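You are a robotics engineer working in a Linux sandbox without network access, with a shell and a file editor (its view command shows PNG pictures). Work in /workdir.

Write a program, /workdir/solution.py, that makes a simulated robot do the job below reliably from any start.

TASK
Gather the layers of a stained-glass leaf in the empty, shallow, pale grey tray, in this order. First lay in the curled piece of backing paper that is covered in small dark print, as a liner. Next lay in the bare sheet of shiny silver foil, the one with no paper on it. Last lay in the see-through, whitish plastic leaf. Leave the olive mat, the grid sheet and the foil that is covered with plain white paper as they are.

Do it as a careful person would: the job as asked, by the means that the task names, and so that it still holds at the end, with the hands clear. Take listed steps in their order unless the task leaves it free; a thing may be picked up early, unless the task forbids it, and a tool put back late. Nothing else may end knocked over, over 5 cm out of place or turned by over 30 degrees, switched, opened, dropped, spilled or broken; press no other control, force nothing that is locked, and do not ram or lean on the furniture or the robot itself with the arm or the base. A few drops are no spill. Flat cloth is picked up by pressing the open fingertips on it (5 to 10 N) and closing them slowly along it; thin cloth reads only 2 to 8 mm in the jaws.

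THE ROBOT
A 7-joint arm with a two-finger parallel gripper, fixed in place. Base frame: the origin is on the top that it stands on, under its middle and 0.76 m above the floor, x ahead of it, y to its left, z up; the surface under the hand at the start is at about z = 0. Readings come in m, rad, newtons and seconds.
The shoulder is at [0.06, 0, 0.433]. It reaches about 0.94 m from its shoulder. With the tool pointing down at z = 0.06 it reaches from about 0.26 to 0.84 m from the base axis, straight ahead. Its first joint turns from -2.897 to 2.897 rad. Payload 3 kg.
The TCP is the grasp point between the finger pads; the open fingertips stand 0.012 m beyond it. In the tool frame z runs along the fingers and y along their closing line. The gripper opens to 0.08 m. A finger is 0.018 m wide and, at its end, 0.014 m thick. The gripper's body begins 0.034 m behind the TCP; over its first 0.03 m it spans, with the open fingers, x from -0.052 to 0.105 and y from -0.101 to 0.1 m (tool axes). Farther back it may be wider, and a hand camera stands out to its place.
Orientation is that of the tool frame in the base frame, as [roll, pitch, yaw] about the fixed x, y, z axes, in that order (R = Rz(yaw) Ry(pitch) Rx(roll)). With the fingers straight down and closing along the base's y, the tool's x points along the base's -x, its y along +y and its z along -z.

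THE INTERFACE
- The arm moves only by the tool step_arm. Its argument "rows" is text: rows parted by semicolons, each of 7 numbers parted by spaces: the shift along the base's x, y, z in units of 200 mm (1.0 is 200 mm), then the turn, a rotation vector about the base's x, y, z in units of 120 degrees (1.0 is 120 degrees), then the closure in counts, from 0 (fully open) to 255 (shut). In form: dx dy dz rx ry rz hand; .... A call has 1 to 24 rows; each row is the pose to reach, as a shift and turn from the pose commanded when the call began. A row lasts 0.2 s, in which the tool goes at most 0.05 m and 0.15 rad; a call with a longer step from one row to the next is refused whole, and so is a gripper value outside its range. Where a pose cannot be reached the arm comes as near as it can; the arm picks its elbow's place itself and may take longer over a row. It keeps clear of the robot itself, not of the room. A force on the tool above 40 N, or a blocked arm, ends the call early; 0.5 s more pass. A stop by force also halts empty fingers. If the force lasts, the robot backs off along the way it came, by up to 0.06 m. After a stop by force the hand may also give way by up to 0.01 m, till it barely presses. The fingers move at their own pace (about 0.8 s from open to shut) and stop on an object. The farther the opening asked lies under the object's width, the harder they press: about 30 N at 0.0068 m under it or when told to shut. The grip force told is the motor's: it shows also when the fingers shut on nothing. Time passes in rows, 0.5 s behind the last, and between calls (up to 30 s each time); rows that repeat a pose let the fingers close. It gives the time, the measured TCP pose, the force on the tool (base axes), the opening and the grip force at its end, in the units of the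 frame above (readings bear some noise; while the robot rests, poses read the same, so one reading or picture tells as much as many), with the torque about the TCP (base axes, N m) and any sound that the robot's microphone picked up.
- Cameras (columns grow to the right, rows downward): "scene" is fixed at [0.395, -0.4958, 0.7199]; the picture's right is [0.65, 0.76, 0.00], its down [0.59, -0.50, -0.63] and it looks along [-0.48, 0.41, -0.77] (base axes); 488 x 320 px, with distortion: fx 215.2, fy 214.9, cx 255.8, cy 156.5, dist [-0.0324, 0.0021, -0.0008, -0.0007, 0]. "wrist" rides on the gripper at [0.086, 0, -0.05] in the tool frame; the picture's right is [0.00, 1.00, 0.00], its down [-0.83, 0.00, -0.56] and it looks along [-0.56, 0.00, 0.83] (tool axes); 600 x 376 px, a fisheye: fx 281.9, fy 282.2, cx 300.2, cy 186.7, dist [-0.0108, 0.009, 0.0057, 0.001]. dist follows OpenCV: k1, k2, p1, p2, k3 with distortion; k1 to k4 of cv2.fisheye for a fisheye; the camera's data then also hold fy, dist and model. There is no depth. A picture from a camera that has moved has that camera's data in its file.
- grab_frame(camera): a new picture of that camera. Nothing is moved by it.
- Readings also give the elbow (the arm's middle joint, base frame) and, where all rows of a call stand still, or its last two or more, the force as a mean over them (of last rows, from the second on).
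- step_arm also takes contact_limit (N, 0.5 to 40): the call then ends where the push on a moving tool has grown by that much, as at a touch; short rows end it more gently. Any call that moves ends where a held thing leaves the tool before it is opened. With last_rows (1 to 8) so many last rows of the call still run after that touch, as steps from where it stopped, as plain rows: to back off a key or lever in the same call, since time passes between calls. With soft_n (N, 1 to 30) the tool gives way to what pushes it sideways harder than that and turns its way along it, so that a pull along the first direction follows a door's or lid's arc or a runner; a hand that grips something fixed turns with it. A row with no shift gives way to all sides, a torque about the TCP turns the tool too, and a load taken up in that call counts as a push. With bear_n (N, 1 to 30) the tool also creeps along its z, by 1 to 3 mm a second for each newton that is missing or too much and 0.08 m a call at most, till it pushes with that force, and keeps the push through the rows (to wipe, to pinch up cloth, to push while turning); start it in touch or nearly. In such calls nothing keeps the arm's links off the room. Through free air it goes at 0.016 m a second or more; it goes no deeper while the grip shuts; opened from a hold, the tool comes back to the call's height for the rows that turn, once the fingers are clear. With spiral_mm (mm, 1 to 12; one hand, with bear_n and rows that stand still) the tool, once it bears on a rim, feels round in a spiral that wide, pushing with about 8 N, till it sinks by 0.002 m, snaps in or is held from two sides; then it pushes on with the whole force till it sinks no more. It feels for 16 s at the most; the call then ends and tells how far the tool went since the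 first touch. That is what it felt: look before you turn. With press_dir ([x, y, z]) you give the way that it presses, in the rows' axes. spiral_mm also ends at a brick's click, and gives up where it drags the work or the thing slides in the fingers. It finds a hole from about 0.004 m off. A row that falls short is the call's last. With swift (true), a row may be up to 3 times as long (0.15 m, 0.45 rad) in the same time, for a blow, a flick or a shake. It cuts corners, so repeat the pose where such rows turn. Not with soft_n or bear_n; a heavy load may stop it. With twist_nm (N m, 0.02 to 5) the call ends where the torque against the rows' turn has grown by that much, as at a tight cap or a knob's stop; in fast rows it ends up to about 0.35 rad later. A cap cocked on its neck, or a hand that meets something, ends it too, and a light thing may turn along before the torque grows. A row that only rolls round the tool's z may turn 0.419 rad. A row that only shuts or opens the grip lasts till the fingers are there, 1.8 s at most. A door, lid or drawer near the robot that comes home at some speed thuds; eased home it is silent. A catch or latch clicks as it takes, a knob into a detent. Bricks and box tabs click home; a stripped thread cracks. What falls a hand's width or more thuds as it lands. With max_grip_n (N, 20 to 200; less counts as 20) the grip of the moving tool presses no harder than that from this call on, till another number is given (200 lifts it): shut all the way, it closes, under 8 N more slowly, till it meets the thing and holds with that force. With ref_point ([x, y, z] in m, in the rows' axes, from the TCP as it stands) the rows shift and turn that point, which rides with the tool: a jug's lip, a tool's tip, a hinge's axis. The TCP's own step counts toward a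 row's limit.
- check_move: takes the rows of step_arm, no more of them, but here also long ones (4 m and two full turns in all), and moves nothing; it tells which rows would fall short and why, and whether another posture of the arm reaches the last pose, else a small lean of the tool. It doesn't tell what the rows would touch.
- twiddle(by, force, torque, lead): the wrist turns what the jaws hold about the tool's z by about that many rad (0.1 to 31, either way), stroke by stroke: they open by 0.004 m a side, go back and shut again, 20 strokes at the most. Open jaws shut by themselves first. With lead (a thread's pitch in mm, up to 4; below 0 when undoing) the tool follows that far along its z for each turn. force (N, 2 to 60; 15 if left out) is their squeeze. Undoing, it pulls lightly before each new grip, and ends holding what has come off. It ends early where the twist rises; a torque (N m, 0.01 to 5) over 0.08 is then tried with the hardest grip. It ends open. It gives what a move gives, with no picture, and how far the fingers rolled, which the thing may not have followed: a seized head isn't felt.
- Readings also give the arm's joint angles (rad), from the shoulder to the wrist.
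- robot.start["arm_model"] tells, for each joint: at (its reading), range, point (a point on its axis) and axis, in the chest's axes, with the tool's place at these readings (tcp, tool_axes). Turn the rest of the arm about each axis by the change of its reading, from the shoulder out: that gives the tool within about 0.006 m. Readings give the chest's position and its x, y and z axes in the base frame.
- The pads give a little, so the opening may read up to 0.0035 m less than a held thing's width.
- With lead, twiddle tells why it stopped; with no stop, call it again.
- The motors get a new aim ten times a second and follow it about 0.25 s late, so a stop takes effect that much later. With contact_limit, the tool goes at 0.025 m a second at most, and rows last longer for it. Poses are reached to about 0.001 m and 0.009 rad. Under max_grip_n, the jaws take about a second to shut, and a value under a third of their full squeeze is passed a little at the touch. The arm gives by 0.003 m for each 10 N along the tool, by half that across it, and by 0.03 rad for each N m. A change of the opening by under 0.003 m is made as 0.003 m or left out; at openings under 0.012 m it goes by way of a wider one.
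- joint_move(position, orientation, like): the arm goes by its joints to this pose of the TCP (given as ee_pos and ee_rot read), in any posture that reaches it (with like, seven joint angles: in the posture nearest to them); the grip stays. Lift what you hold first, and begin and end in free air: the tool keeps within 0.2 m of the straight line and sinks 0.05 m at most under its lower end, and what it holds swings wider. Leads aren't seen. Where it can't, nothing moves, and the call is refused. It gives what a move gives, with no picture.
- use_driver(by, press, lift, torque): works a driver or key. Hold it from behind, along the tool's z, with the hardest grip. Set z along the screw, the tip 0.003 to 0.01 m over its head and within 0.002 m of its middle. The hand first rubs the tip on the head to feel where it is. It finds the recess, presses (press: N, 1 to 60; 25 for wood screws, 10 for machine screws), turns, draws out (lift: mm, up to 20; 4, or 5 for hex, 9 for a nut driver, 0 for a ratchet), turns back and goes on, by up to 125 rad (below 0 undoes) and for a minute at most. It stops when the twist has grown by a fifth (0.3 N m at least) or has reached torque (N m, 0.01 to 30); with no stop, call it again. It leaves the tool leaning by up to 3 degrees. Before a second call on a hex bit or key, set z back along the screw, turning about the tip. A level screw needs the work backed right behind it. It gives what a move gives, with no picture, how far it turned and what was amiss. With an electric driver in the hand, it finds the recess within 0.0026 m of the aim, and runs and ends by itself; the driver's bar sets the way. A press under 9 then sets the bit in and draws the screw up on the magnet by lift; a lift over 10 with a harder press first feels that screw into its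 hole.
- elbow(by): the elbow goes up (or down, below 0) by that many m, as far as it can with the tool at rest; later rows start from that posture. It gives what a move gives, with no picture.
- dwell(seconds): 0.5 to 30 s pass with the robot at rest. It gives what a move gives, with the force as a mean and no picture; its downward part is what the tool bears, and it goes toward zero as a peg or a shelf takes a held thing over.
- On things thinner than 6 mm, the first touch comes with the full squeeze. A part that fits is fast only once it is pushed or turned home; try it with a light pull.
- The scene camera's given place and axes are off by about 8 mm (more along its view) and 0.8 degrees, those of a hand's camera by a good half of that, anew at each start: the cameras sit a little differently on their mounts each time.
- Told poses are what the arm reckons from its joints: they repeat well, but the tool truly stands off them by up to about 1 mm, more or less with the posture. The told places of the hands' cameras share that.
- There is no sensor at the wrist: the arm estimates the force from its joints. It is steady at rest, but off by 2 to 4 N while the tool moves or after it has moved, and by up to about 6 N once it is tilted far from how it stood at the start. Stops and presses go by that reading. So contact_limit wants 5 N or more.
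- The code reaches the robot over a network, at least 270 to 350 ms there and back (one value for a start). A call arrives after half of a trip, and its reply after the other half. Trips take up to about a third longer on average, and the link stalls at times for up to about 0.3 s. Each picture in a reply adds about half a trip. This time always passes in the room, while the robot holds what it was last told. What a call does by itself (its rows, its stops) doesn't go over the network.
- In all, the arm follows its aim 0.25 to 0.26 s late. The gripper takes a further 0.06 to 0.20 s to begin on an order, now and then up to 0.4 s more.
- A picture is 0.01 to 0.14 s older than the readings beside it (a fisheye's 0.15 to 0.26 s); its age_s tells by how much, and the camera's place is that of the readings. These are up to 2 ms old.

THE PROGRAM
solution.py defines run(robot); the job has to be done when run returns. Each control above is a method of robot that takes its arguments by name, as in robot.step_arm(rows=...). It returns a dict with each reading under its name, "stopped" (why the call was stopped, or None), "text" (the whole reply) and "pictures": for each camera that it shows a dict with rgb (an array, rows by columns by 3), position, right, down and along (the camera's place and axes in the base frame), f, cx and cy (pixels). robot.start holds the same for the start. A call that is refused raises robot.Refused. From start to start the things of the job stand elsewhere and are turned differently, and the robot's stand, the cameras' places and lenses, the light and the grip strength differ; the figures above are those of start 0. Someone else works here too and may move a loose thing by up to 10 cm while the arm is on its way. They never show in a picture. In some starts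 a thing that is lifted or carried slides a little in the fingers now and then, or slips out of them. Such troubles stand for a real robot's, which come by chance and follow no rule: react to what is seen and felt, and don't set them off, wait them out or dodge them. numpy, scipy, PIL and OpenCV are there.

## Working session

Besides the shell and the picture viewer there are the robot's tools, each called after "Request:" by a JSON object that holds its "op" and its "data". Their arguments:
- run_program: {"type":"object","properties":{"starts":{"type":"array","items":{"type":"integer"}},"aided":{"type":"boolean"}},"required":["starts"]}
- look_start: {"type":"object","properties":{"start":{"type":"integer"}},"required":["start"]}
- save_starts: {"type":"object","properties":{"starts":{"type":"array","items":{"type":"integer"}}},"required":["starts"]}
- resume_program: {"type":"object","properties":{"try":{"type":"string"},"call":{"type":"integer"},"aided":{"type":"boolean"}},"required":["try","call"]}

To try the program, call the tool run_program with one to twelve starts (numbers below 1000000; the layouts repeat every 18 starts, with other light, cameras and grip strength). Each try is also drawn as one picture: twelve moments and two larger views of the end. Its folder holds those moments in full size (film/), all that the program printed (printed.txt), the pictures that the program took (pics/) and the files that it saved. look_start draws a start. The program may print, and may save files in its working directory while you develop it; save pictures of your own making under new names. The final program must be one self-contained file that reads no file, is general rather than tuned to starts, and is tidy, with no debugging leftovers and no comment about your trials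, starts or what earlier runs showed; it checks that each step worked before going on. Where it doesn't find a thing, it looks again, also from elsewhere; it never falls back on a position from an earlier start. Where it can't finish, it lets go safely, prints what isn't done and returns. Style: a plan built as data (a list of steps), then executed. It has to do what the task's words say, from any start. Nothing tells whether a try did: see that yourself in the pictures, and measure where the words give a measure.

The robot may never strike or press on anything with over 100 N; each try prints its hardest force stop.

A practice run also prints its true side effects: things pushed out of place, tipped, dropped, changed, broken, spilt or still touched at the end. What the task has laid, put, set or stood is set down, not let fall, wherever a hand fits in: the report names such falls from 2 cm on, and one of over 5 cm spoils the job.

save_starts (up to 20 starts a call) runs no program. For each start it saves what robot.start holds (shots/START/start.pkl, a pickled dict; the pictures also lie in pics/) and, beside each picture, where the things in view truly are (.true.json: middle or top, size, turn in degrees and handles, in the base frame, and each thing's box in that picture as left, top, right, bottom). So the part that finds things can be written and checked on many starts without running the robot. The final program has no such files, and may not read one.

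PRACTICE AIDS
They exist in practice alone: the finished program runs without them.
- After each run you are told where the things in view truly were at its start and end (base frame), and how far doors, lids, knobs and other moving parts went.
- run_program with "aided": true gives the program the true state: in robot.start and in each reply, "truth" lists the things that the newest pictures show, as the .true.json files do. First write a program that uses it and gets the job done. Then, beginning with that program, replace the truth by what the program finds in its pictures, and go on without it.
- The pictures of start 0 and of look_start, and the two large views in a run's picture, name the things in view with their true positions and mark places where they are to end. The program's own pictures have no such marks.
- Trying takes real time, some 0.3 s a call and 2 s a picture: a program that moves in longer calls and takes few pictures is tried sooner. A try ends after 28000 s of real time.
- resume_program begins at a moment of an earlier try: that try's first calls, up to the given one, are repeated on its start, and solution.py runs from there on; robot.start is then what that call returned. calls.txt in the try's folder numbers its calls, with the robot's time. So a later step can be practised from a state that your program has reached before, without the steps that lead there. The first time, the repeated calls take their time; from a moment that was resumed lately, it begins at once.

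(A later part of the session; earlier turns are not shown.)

```bash
cd /workdir; ls; ls dev; cat dev/lib.py; cat dev/common.py; cat dev/e12.py; cat dev/geo.py; cat dev/mk.sh
```

```text
dev
pics
runs
shots
solution.py
start0
common.py
e1.py
e10.py
e11.py
e12.py
e2.py
e3.py
e4.py
e5.py
e6.py
e7.py
e8.py
e9.py
geo.py
lib.py
mk.sh
mont.py
import numpy as np, cv2, pickle
from scipy.spatial.transform import Rotation as Rot

DOWN = np.diag([-1.0, 1.0, -1.0])
def Rz(a): return Rot.from_euler('z', a).as_matrix()
def tool(yaw_deg, pitch_deg=0.0, roll_deg=0.0):
    """pitch>0: fingers point back toward the camera side (camera looks more steeply down)."""
    return Rz(np.radians(yaw_deg)) @ Rot.from_euler('y', np.radians(pitch_deg)).as_matrix() @ Rot.from_euler('x', np.radians(roll_deg)).as_matrix() @ DOWN
def counts(w): return int(round(np.clip(255*(1-w/0.08),0,255)))

class Arm:
    def __init__(s, robot):
        s.r = robot; s.last = robot.start
        s.p = np.array(robot.start['ee_pos'], float)
        s.R = Rot.from_euler('xyz', robot.start['ee_rot']).as_matrix()
        s.g = counts(robot.start['gripper_width']) if robot.start['gripper_force']<5 else 255
        s.n = 0; s.truth = {}; s.shots=[]
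        s.note(robot.start)
    def note(s, rep):
        if 'ee_pos' in rep: s.last = rep
        for t in rep.get('truth', []) or []:
            s.truth[t['name']] = t
    def sync(s):
        s.p = np.array(s.last['ee_pos'], float)
        s.R = Rot.from_euler('xyz', s.last['ee_rot']).as_matrix()
    def send(s, poses, **kw):
        rows = []
        for p, R, g in poses:
            d = (np.asarray(p) - s.p)/0.2
            rv = Rot.from_matrix(R @ s.R.T).as_rotvec()/np.radians(120)
            rows.append(' '.join(f'{v:.5f}' for v in (*d, *rv)) + f' {int(g)}')
        rep = s.r.step_arm(rows='; '.join(rows), **kw)
        s.note(rep)
        s.p, s.R, s.g = np.array(poses[-1][0], float), poses[-1][1], poses[-1][2]
        if rep['stopped'] or 'bear_n' in kw: s.sync()
        return rep
    def move(s, p=None, R=None, g=None, step=0.04, turn=0.13, **kw):
        p = s.p if p is None else np.array(p, float); R = s.R if R is None else R; g = s.g if g is None else g
        rv = Rot.from_matrix(R @ s.R.T).as_rotvec()
        n = int(max(1, np.ceil(np.linalg.norm(p-s.p)/step), np.ceil(np.linalg.norm(rv)/turn)))
        poses = [(s.p+(p-s.p)*k/n, Rot.from_rotvec(rv*k/n).as_matrix() @ s.R, g) for k in range(1, n+1)]
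        for i in range(0, n, 20):
            rep = s.send(poses[i:i+20], **kw)
            if rep['stopped']: print('STOP', rep['stopped']); break
        return rep
    def show(s, tag=''):
        r = s.last
        print(tag, 't', r['clock'], 'pos', r['ee_pos'], 'cmd', np.round(s.p,4), 'rot', r['ee_rot'], 'F', r['wrist_force'], 'w', r['gripper_width'], r['gripper_force'], 'stop', r['stopped'])
    def snap(s, tag, cam='wrist'):
        rep = s.r.grab_frame(camera=cam); s.note(rep)
        pic = rep['pictures'][cam]
        s.n += 1
        name = f'x{s.n:02d}_{tag}'
        cv2.imwrite(name+'.png', pic['rgb'][..., ::-1])
        pickle.dump({'pic': pic, 'truth': rep.get('truth'), 'ee_pos': s.last.get('ee_pos'), 'ee_rot': s.last.get('ee_rot')}, open(name+'.pkl', 'wb'))
        return pic
    def tell(s, *names):
        for n, t in s.truth.items():
            if any(k in n for k in names): print('   ', n, {k: v for k, v in t.items() if k in ('centre','top_z','own_corners','lies_open')})

def pinch(a, xy, yaw, w=0.04, force=7, n=12, tag='', wend=0.0):
    a.move([xy[0], xy[1], 0.06], tool(yaw), counts(w)); 
    a.move([xy[0], xy[1], 0.02], tool(yaw)); a.show('above')
    a.send([([xy[0], xy[1], 0.02-0.002*k], a.R, a.g) for k in range(1, 8)], contact_limit=5); a.show('touch')
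    a.send([(a.p, a.R, a.g)]*6, bear_n=force); a.show('bear')
    a.snap(tag+'_down')
    gs = np.linspace(a.g, counts(wend), n+1)[1:]
    a.send([(a.p, a.R, g) for g in gs]+[(a.p, a.R, gs[-1])]*3, bear_n=force); a.show('closed')
    a.snap(tag+'_closed')

STARTS = {0:(-0.1004,0.5205),1:(-0.0952,0.4974),2:(0.1371,0.3925),3:(0.1588,0.5306),4:(0.3351,0.3506),5:(0.0254,0.5507),6:(0.3103,0.3194),7:(0.3865,0.2931),8:(0.1122,0.5327),9:(0.399,0.2758),10:(0.5679,0.3588),11:(0.0798,0.5001),12:(-0.1882,0.4951),13:(0.372,0.3657),14:(0.3419,0.3642),15:(-0.012,0.4499),16:(0.4849,0.268),17:(0.3184,0.3075)}
def which(robot):
    p = robot.start['ee_pos']
    return min(STARTS, key=lambda k: np.hypot(STARTS[k][0]-p[0], STARTS[k][1]-p[1]))
def brief(a, key):
    for n, t in a.truth.items():
        if key in n: return f"c{t['centre']} top {t.get('top_z')} open {t.get('lies_open')} z{[c[2] for c in t.get('own_corners',[])]}"
def line(a, tag, key=None):
    r = a.last
    print(f"{tag:10s} t{r['clock']:.0f} p{r['ee_pos']} F{r['wrist_force']} w{r['gripper_width']} g{r['gripper_force']}", (r['stopped'] or '')[:50], brief(a, key) if key else '')
def press(a, xy, R, w, force, z0=0.02):
    a.move([xy[0], xy[1], z0+0.03], R, counts(w))
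    a.move([xy[0], xy[1], z0], R)
    a.send([([xy[0], xy[1], z0-0.002*k], a.R, a.g) for k in range(1, 9)], contact_limit=5); line(a,'touch')
    zt = a.p[2]
    a.move(a.p-[0,0,force*0.0003]); line(a,'press')
    return zt
def close(a, ws, key, tag, per=0.004):
    for w in ws:
        n = int(np.ceil(abs(counts(w)-a.g)/255*0.08/per))
        gs = np.linspace(a.g, counts(w), n+1)[1:]
        a.send([(a.p, a.R, g) for g in gs]+[(a.p, a.R, gs[-1])])
        a.snap(f'{tag}_{int(w*1000)}'); line(a, f'{tag}_{int(w*1000)}', key)
def lift(a, key, tag):
    a.move(a.p+[0,0,0.015], step=0.005); a.move(a.p+[0,0,0.045], step=0.02); a.snap(tag+'_lift'); line(a, 'lift', key)

import builtins
_log = open('log.txt', 'w')
def print(*x): builtins.print(*x, file=_log, flush=True)
def grip(a, w, per=0.004, hold=1, **kw):
    for _ in range(4):
        n = max(1, int(np.ceil(abs(counts(w)-a.g)/255*0.08/per)))
        gs = np.linspace(a.g, counts(w), n+1)[1:]
        p, R = a.p.copy(), a.R
        rep = a.send([(p, R, g) for g in gs]+[(p, R, gs[-1])]*hold, **kw)
        if not rep['stopped']: return rep
        line(a, 'gripstop'); a.g = counts(rep['gripper_width']); a.move(p)
def look(a, tag, key):
    a.snap(tag); line(a, tag, key)

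def press(a, xy, R, w, force, z0=0.02):
    a.move([xy[0], xy[1], z0+0.03], R, counts(w))
    a.move([xy[0], xy[1], z0], R, step=0.015)
    f0 = a.last['wrist_force'][2]
    a.send([([xy[0], xy[1], z0-0.002*k], a.R, a.g) for k in range(1, 9)], contact_limit=5); line(a,'touch')
    for _ in range(3):
        err = force-(a.last['wrist_force'][2]-f0)
        if abs(err) < 1.2: break
        a.move(a.p-[0,0,err*0.0003]); line(a,'press')
    a.f0 = f0
def centre(a, key):
    return np.array([t for n,t in a.truth.items() if key in n][0]['centre'][:2])

def fine(a, tag, key):
    r = a.last; R = Rot.from_euler('xyz', r['ee_rot']).as_matrix()
    T = R.T @ (np.array(r['ft_torque'])-a.t0); F = R.T @ (np.array(r['wrist_force'])-a.F0)
    t = [t for n,t in a.truth.items() if key in n][0]
    d = R.T @ (np.array(t['centre'])-r['ee_pos'])
    print(f"{tag:6s} z{r['ee_pos'][2]*1e3:.1f} roll{R[2,1]*1e3:+.0f} Fz{-F[2]:.1f} Fy{F[1]:+.1f} Tx{T[0]:+.2f} w{r['gripper_width']*1e3:.1f} g{r['gripper_force']} | d{d[0]*1e3:+.0f},{d[1]*1e3:+.0f} top{t['top_z']*1e3:.0f} z{[round(c[2]*1e3) for c in t['own_corners']]}", (r['stopped'] or '')[17:40])
def press2(a, xy, R, w, force, key, z0=0.02):
    a.move([xy[0], xy[1], z0+0.02], R, counts(w))
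    a.move([xy[0], xy[1], z0], R, step=0.01)
    a.F0 = np.array(a.last['wrist_force']); a.t0 = np.array(a.last['ft_torque']); fine(a,'above',key)
    a.send([([xy[0], xy[1], z0-0.002*k], a.R, a.g) for k in range(1, 9)], contact_limit=5); a.R = R
    for _ in range(3):
        err = force-(a.last['wrist_force'][2]-a.F0[2])
        if abs(err) < 1.5: break
        a.move(a.p-[0,0,err*0.0003])
    fine(a,'press',key)
def T(a,key): return [t for n,t in a.truth.items() if key in n][0]
def unit(deg): return np.array([np.cos(np.radians(deg)), np.sin(np.radians(deg))])
def st(a,key):
    t=T(a,key); return f"{key[:5]} c{[round(v*1e3) for v in t['centre']]} top{round(t.get('top_z',0)*1e3)} o{t.get('lies_open')} "+str([[round(v*1e3) for v in c] for c in t.get('own_corners',[])]).replace(' ','')
def L(a, tag, *keys):
    r = a.last; R = Rot.from_euler('xyz', r['ee_rot']).as_matrix()
    print(f"{tag:8s} t{r['clock']:.0f} p{[round(v*1e3,1) for v in r['ee_pos']]} r{R[2,1]*1e3:+.0f} F{r['wrist_force']} w{r['gripper_width']*1e3:.1f} g{r['gripper_force']}", (r['stopped'] or '')[8:45], *[st(a,k) for k in keys])
def turnto(a, p, yaw0, yaw1, step=0.04, pitch0=0, pitch1=0, g=None):
    p0 = a.p.copy(); n = int(max(1, np.ceil(np.linalg.norm(np.array(p)-p0)/step), np.ceil(np.hypot(yaw1-yaw0,pitch1-pitch0)/7.5)))
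    g = a.g if g is None else g
    poses = [(p0+(np.array(p)-p0)*k/n, tool(yaw0+(yaw1-yaw0)*k/n, pitch0+(pitch1-pitch0)*k/n), g) for k in range(1,n+1)]
    for i in range(0,n,22):
        rep = a.send(poses[i:i+22])
        if rep['stopped']: L(a,'STOP'); break
    if np.linalg.norm(a.p-a.last['ee_pos'])>0.006: print('SHORT', a.p, a.last['text'][-300:]); a.sync()
def glide(a, p1, w1, n, R1=None, **kw):
    """shift and change the opening together"""
    p0, g0, R0 = a.p.copy(), a.g, a.R; R1 = R0 if R1 is None else R1
    rv = Rot.from_matrix(R1@R0.T).as_rotvec()
    return a.send([(p0+(np.array(p1)-p0)*k/n, Rot.from_rotvec(rv*k/n).as_matrix()@R0, round(g0+(counts(w1)-g0)*k/n)) for k in range(1,n+1)], **kw)
def variant(robot, n): return int(round(abs(robot.start['ee_pos'][0])*1e4+abs(robot.start['ee_pos'][1])*1e4)) % n
def tray(a):
    t = T(a,'marker tray'); return np.array(t['centre'][:2]), (t['yaw']+45)%90-45
def still(a): a.send([(a.p,a.R,a.g)])
def frame(a):
    k = np.array(T(a,'printed')['own_corners'])[:,:2]
    v = k[2]-k[1]; v/=np.linalg.norm(v); u=np.array([v[1],-v[0]])
    return k[1]-0.1*u, u, v, np.degrees(np.arctan2(v[1],v[0]))
def run(robot):
    a = Arm(robot); vf = variant(robot,3); vl = variant(robot,2); print('variants', vf, vl)
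    a.move([a.p[0],a.p[1],0.27])
    turnto(a,[0.2,0.42,0.27], 0, 90); still(a); a.snap('s1')
    turnto(a,[0.36,0.22,0.27], 90, 150); still(a); a.snap('s2')
    turnto(a,[0.42,0.10,0.27], 150, 90); still(a); a.snap('s3')
    turnto(a,[0.45,0.15,0.27], 90, 20); still(a); a.snap('s4')
    F,u,v,yaw = frame(a); c = F+0.05*u+0.047*v
    turnto(a,[max(c[0],0.3),c[1]-0.01,0.14],20,90); still(a); a.snap('paper')
    cur=90
    if F[0]<0.235:
        y2=yaw+68; A=F-0.012*u+0.048*v; g=A-0.04*unit(y2+90)
        turnto(a,[g[0]+0.04,g[1],0.07],90,y2,g=0); turnto(a,[g[0],g[1],0.035],y2,y2,0.02); turnto(a,[g[0],g[1],0.018],y2,y2,0.008); L(a,'hook','printed'); a.snap('hook'); print(a.last['joint angles'])
        e=g+0.036*u-0.004*v; turnto(a,[e[0],e[1],0.018],y2,y2,0.005); L(a,'drawn','printed'); turnto(a,[e[0],e[1],0.04],y2,y2,0.01)
        F,u,v,yaw = frame(a); c = F+0.05*u+0.047*v
        turnto(a,[max(c[0],0.3),c[1]-0.01,0.14],y2,90); still(a); a.snap('paper')
    g=F+0.019*u+0.018*v
    turnto(a,[g[0],g[1],0.06],90,yaw,g=counts(0.055)); still(a); a.snap('paper_pre')
    turnto(a,[g[0],g[1],0.019],yaw,yaw,0.012); L(a,'down'); glide(a,a.p,0.006,12); L(a,'closed','printed')
    a.move(a.p+[0,0,0.015],step=0.005); a.move(a.p+[0.02,0,0.05],step=0.02); still(a); a.snap('paper_held'); L(a,'up','printed')
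    tc,ty = tray(a); p = tc+0.02*unit(ty)-0.046*unit(ty+90)
    turnto(a,[p[0],p[1],0.09], yaw, 180+ty); still(a); a.snap('paper_over'); a.move([p[0],p[1],0.06], step=0.015); a.move([p[0],p[1],0.021], step=0.01); glide(a,a.p,0.044,8); a.move(a.p+[0,0,0.05],step=0.015)
    turnto(a,[tc[0],tc[1]-0.02,0.17],180+ty,90,g=0); still(a); a.snap('tray1'); L(a,'done','printed'); print(tc,ty)
    c = centre(a,'flat foil'); fy=94
    turnto(a,[c[0],c[1]-0.01,0.17],90,fy); still(a); a.snap('foil')
    a.move([c[0],c[1],0.06], g=counts(0.066)); still(a); a.snap('foil_pre')
    a.move([c[0],c[1],0.017],step=0.015); a.move([c[0],c[1],0.0105],step=0.002); L(a,'press')
    for i in range(3):
        glide(a,a.p,0,12); L(a,'closed','flat foil')
        if a.last['gripper_width']<0.003: break
        a.g=counts(a.last['gripper_width']); a.move([c[0],c[1],0.0105],step=0.002)
    a.g=255; a.move(a.p+[0,0,0.015],step=0.005); a.move([c[0],c[1],0.09],step=0.02); still(a); a.snap('foil_held'); L(a,'up','flat foil')
    p = tc+0.026*unit(ty+90)
    turnto(a,[p[0],p[1],0.09],fy,90+ty); still(a); a.snap('foil_over')
    a.move([p[0],p[1],0.04], step=0.015); a.move([p[0],p[1],0.02], step=0.007); L(a,'low','flat foil')
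    if vf==0:
        a.send([(a.p,a.R,a.g)]*8, bear_n=8); L(a,'bear')
        glide(a,a.p,0.066,16,bear_n=8); L(a,'spread','flat foil')
    if vf==1:
        a.move([p[0],p[1],0.0175]); glide(a,a.p,0.012,2); L(a,'let')
        a.send([(a.p,a.R,a.g)]*8, bear_n=9); L(a,'bear')
        for w in (0.03,0.048,0.066): glide(a,a.p,w,5,bear_n=9); L(a,'spread','flat foil')
    if vf==2:
        a.move([p[0],p[1],0.0175]); glide(a,a.p,0.012,2); L(a,'let')
        for w in (0.021,0.03,0.039,0.048,0.057,0.066):
            a.move([p[0],p[1],0.0175]); a.sync(); a.R=tool(90+ty); a.move([p[0],p[1],0.0135],step=0.002); L(a,'press'); glide(a,a.p,w,1); L(a,'spread','flat foil')
    a.move(a.p+[0,0,0.01],step=0.005); a.sync(); turnto(a,[p[0],p[1],0.07],90+ty,90+ty,0.02)
    turnto(a,[tc[0],tc[1]-0.02,0.17],90+ty,90,g=0); still(a); a.snap('tray2'); L(a,'done','printed','flat foil')
    for attempt in range(3):
        c = centre(a,'acetate')-[0.002,0]
        turnto(a,[c[0],c[1]-0.005,0.11],90,90,g=0); still(a); a.snap('leaf')
        g = c-0.008*tool(90)[:2,1]
        a.move([g[0],g[1],0.05], tool(90,0,0.5), g=counts(0.058)); still(a); a.snap('leaf_pre')
        a.move([g[0],g[1],0.016],step=0.015); a.move([g[0],g[1],0.0095],step=0.002); L(a,'press')
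        glide(a,a.p+(-0.012*tool(90)[:,1] if vl else 0),0.028,5); L(a,'closed','acetate')
        if a.last['stopped']: a.g=counts(a.last['gripper_width']); glide(a,a.p,0.028,3); L(a,'closed2','acetate')
        a.snap('leaf_closed')
        a.move(a.p+[0,0,0.012], step=0.004); a.sync(); a.R=tool(90); a.move([a.p[0],a.p[1],0.06], step=0.02); still(a); a.snap('leaf_held'); L(a,'lift','acetate')
        if T(a,'acetate')['top_z']>0.04: break
    p = tc+0.012*unit(ty+90)
    a.move([p[0],p[1],0.065], tool(90), step=0.025); still(a); a.snap('leaf_over')
    a.move([p[0],p[1],0.032], step=0.01); L(a,'down','acetate'); glide(a,a.p,0.078,10)
    a.move([p[0],p[1],0.07], step=0.015); a.move([tc[0],tc[1]-0.02,0.17]); still(a); a.snap('tray3'); L(a,'done','printed','flat foil','acetate'); print(tray(a))
import numpy as np, cv2, pickle
def project(pic, P):
    d = np.asarray(P, float) - pic['position']
    x, y, z = d @ pic['right'], d @ pic['down'], d @ pic['along']
    k = pic['dist']
    if pic['model'] == 'fisheye':
        r = np.hypot(x, y) + 1e-12; th = np.arctan2(r, z); t2 = th*th
        s = th*(1+t2*(k[0]+t2*(k[1]+t2*(k[2]+t2*k[3]))))/r
        return pic['cx']+pic['f']*x*s, pic['cy']+pic['fy']*y*s, th < 1.05
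    x, y = x/z, y/z; r2 = x*x+y*y; q = 1+r2*(k[0]+r2*(k[1]+r2*k[4]))
    return pic['cx']+pic['f']*(x*q+2*k[2]*x*y+k[3]*(r2+2*x*x)), pic['cy']+pic['fy']*(y*q+k[2]*(r2+2*y*y)+2*k[3]*x*y), z > 0
def ortho(pic, x0, x1, y0, y1, res, z=0.0):
    X, Y = np.meshgrid(np.arange(x0, x1, res), np.arange(y1, y0, -res))
    u, v, ok = project(pic, np.dstack([X, Y, np.full_like(X, z)]))
    im = cv2.remap(pic['rgb'], u.astype('f'), v.astype('f'), cv2.INTER_CUBIC)
    im[~ok] = 0
    return im
#!/bin/bash
cd /workdir; cat dev/lib.py "$@" > solution.py
```

```bash
cd /workdir; for s in 22 34 35 26 28 29 30 31; do echo "== $s"; head -1 runs/016_start$s/log.txt; wc -l runs/016_start$s/log.txt; done; cat runs/016_start34/log.txt
```

```text
== 22
variants 1 0
26 runs/016_start22/log.txt
== 34
variants 2 1
34 runs/016_start34/log.txt
== 35
variants 0 1
19 runs/016_start35/log.txt
== 26
variants 2 0
31 runs/016_start26/log.txt
== 28
variants 1 1
22 runs/016_start28/log.txt
== 29
variants 0 1
19 runs/016_start29/log.txt
== 30
variants 1 0
23 runs/016_start30/log.txt
== 31
variants 1 0
22 runs/016_start31/log.txt
variants 2 1
hook     t29 p[209.0, 152.8, 18.1] r-2 F[-1.2, 0.4, 0.2] w80.0 g0.0  print c[248, 115, 4] top11 o0.77 [[239,68,10],[307,69,1],[306,163,1],[237,162,10]]
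[1.965, 0.888, -0.548, 2.731, 2.295, 0.567, -3.548]
drawn    t32 p[244.8, 149.1, 17.6] r+1 F[-0.5, -0.7, -1.9] w80.0 g0.1  print c[279, 117, 4] top11 o0.77 [[277,69,10],[345,80,1],[330,173,1],[262,162,10]]
down     t42 p[262.1, 84.3, 18.4] r-1 F[0.3, 0.6, 0.0] w55.0 g0.0 
closed   t46 p[262.0, 84.4, 18.4] r+2 F[0.2, 0.6, 0.0] w5.1 g0.1  print c[296, 121, 6] top24 o0.79 [[266,69,8],[365,87,0],[347,179,0],[282,157,5]]
up       t50 p[282.1, 84.6, 83.4] r-1 F[-0.2, 0.1, -1.0] w5.1 g0.1  print c[309, 118, 53] top90 o0.58 [[286,69,74],[371,81,26],[338,164,0],[302,156,65]]
done     t71 p[183.9, 475.0, 169.9] r+2 F[-0.2, 0.3, -1.0] w80.0 g0.0  print c[167, 482, 7] top21 o0.77 [[212,450,5],[216,541,4],[122,544,4],[123,475,4]]
[0.184 0.495] -7.0
press    t84 p[530.7, 49.4, 13.4] r-0 F[-2.1, 0.3, 8.0] w66.1 g0.4 
closed   t101 p[531.5, 49.2, 13.4] r-4 F[-0.3, -0.2, 6.7] w1.8 g43.4  flat  c[532, 50, 4] top23 o0.72 [[494,-2,9],[581,5,0],[572,102,0],[484,94,0]]
up       t105 p[530.4, 49.9, 89.7] r-2 F[-0.1, 1.1, -0.3] w1.8 g42.7  flat  c[530, 51, 70] top100 o0.63 [[496,-1,59],[570,5,47],[562,102,50],[490,95,53]]
low      t114 p[187.6, 520.4, 20.4] r-2 F[0.4, 0.6, -0.5] w1.8 g43.0  flat  c[189, 521, 9] top30 o0.71 [[141,478,9],[228,467,4],[237,564,4],[150,573,4]]
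let      t122 p[187.3, 521.1, 18.3] r-0 F[-0.2, 0.4, -0.8] w12.3 g0.1 
press    t124 p[187.6, 522.0, 17.9] r+1 F[-0.9, -1.0, 9.8] w12.2 g0.0 
spread   t126 p[187.4, 522.2, 18.1] r+1 F[-0.7, 0.2, -1.0] w21.3 g0.0  flat  c[188, 522, 8] top26 o0.83 [[132,480,13],[237,468,4],[247,565,4],[140,576,4]]
press    t129 p[187.7, 521.4, 17.9] r+1 F[-0.1, -1.9, 11.2] w21.1 g0.1 
spread   t130 p[187.5, 521.3, 18.1] r+1 F[-0.5, 0.4, -0.9] w30.2 g0.0  flat  c[188, 522, 8] top24 o0.9 [[127,480,12],[241,467,6],[250,564,4],[136,575,4]]
press    t133 p[187.4, 521.3, 17.9] r+1 F[-1.0, -4.3, 14.8] w30.2 g0.0 
spread   t135 p[187.4, 521.3, 18.1] r-1 F[-0.6, 0.1, -0.4] w39.4 g0.0  flat  c[186, 521, 8] top22 o0.96 [[122,481,12],[240,466,7],[251,562,4],[133,576,7]]
press    t137 p[187.6, 521.5, 17.7] r+1 F[0.4, -1.1, 13.0] w39.2 g0.1 
spread   t144 p[187.9, 521.5, 18.0] r+2 F[-0.8, 0.5, -1.0] w48.3 g0.0  flat  c[186, 522, 7] top19 o0.98 [[119,482,7],[242,465,6],[253,562,4],[131,578,6]]
press    t146 p[187.0, 520.9, 17.7] r+2 F[-2.5, -2.0, 13.9] w48.3 g0.0 
spread   t148 p[187.1, 520.9, 17.8] r+2 F[-0.8, 0.9, -1.4] w57.3 g0.0  flat  c[185, 521, 7] top21 o1.0 [[118,483,5],[240,463,7],[252,560,4],[134,578,7]]
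press    t150 p[187.2, 520.9, 17.6] r+2 F[-2.4, -2.8, 16.5] w57.3 g0.0 
spread   t153 p[187.2, 520.9, 17.8] r+2 F[-0.5, 0.4, -0.6] w66.2 g0.0  flat  c[184, 521, 7] top23 o0.96 [[118,484,5],[235,462,5],[249,559,7],[135,579,7]]
done     t158 p[184.3, 475.1, 169.6] r-2 F[0.1, -0.2, -0.6] w80.0 g0.1  print c[154, 481, 7] top21 o0.78 [[200,449,4],[202,539,4],[109,542,4],[110,473,4]] flat  c[182, 520, 8] top24 o0.92 [[118,483,5],[230,461,4],[246,558,7],[136,578,5]]
STOP stopped in row 4: the force on the tool passed its limit at 40 N (the readings are from after the stop); the commanded pose is now the measured one
press    t168 p[90.8, 351.8, 14.5] r+16 F[0.1, 1.8, -0.3] w57.9 g0.0 in row 4: the force on the tool passe
closed   t170 p[102.9, 352.3, 13.7] r+18 F[-0.5, 0.4, 3.3] w28.0 g1.1  aceta c[103, 352, 9] top20 o0.82 [[77,343,0],[107,319,16],[116,360,3],[101,385,6]]
lift     t175 p[102.7, 352.2, 60.2] r+16 F[0.4, 0.2, 0.1] w27.8 g0.5  aceta c[99, 351, 53] top64 o0.81 [[79,340,32],[106,318,61],[116,360,50],[92,384,50]]
down     t181 p[185.3, 507.0, 32.2] r+14 F[0.4, -0.2, -0.2] w27.8 g0.9  aceta c[181, 506, 25] top36 o0.82 [[160,495,5],[189,473,33],[198,515,22],[174,539,22]]
done     t188 p[184.0, 474.8, 170.2] r+14 F[-1.5, 0.8, -1.1] w77.8 g0.0  print c[148, 481, 7] top21 o0.78 [[194,449,4],[196,540,4],[102,542,4],[105,473,4]] flat  c[174, 522, 11] top22 o0.98 [[104,487,15],[229,464,17],[240,562,9],[125,581,13]] aceta c[167, 505, 16] top22 o1.0 [[135,495,9],[179,471,16],[196,515,20],[158,538,16]]
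(array([0.184, 0.495]), -7.0)
```

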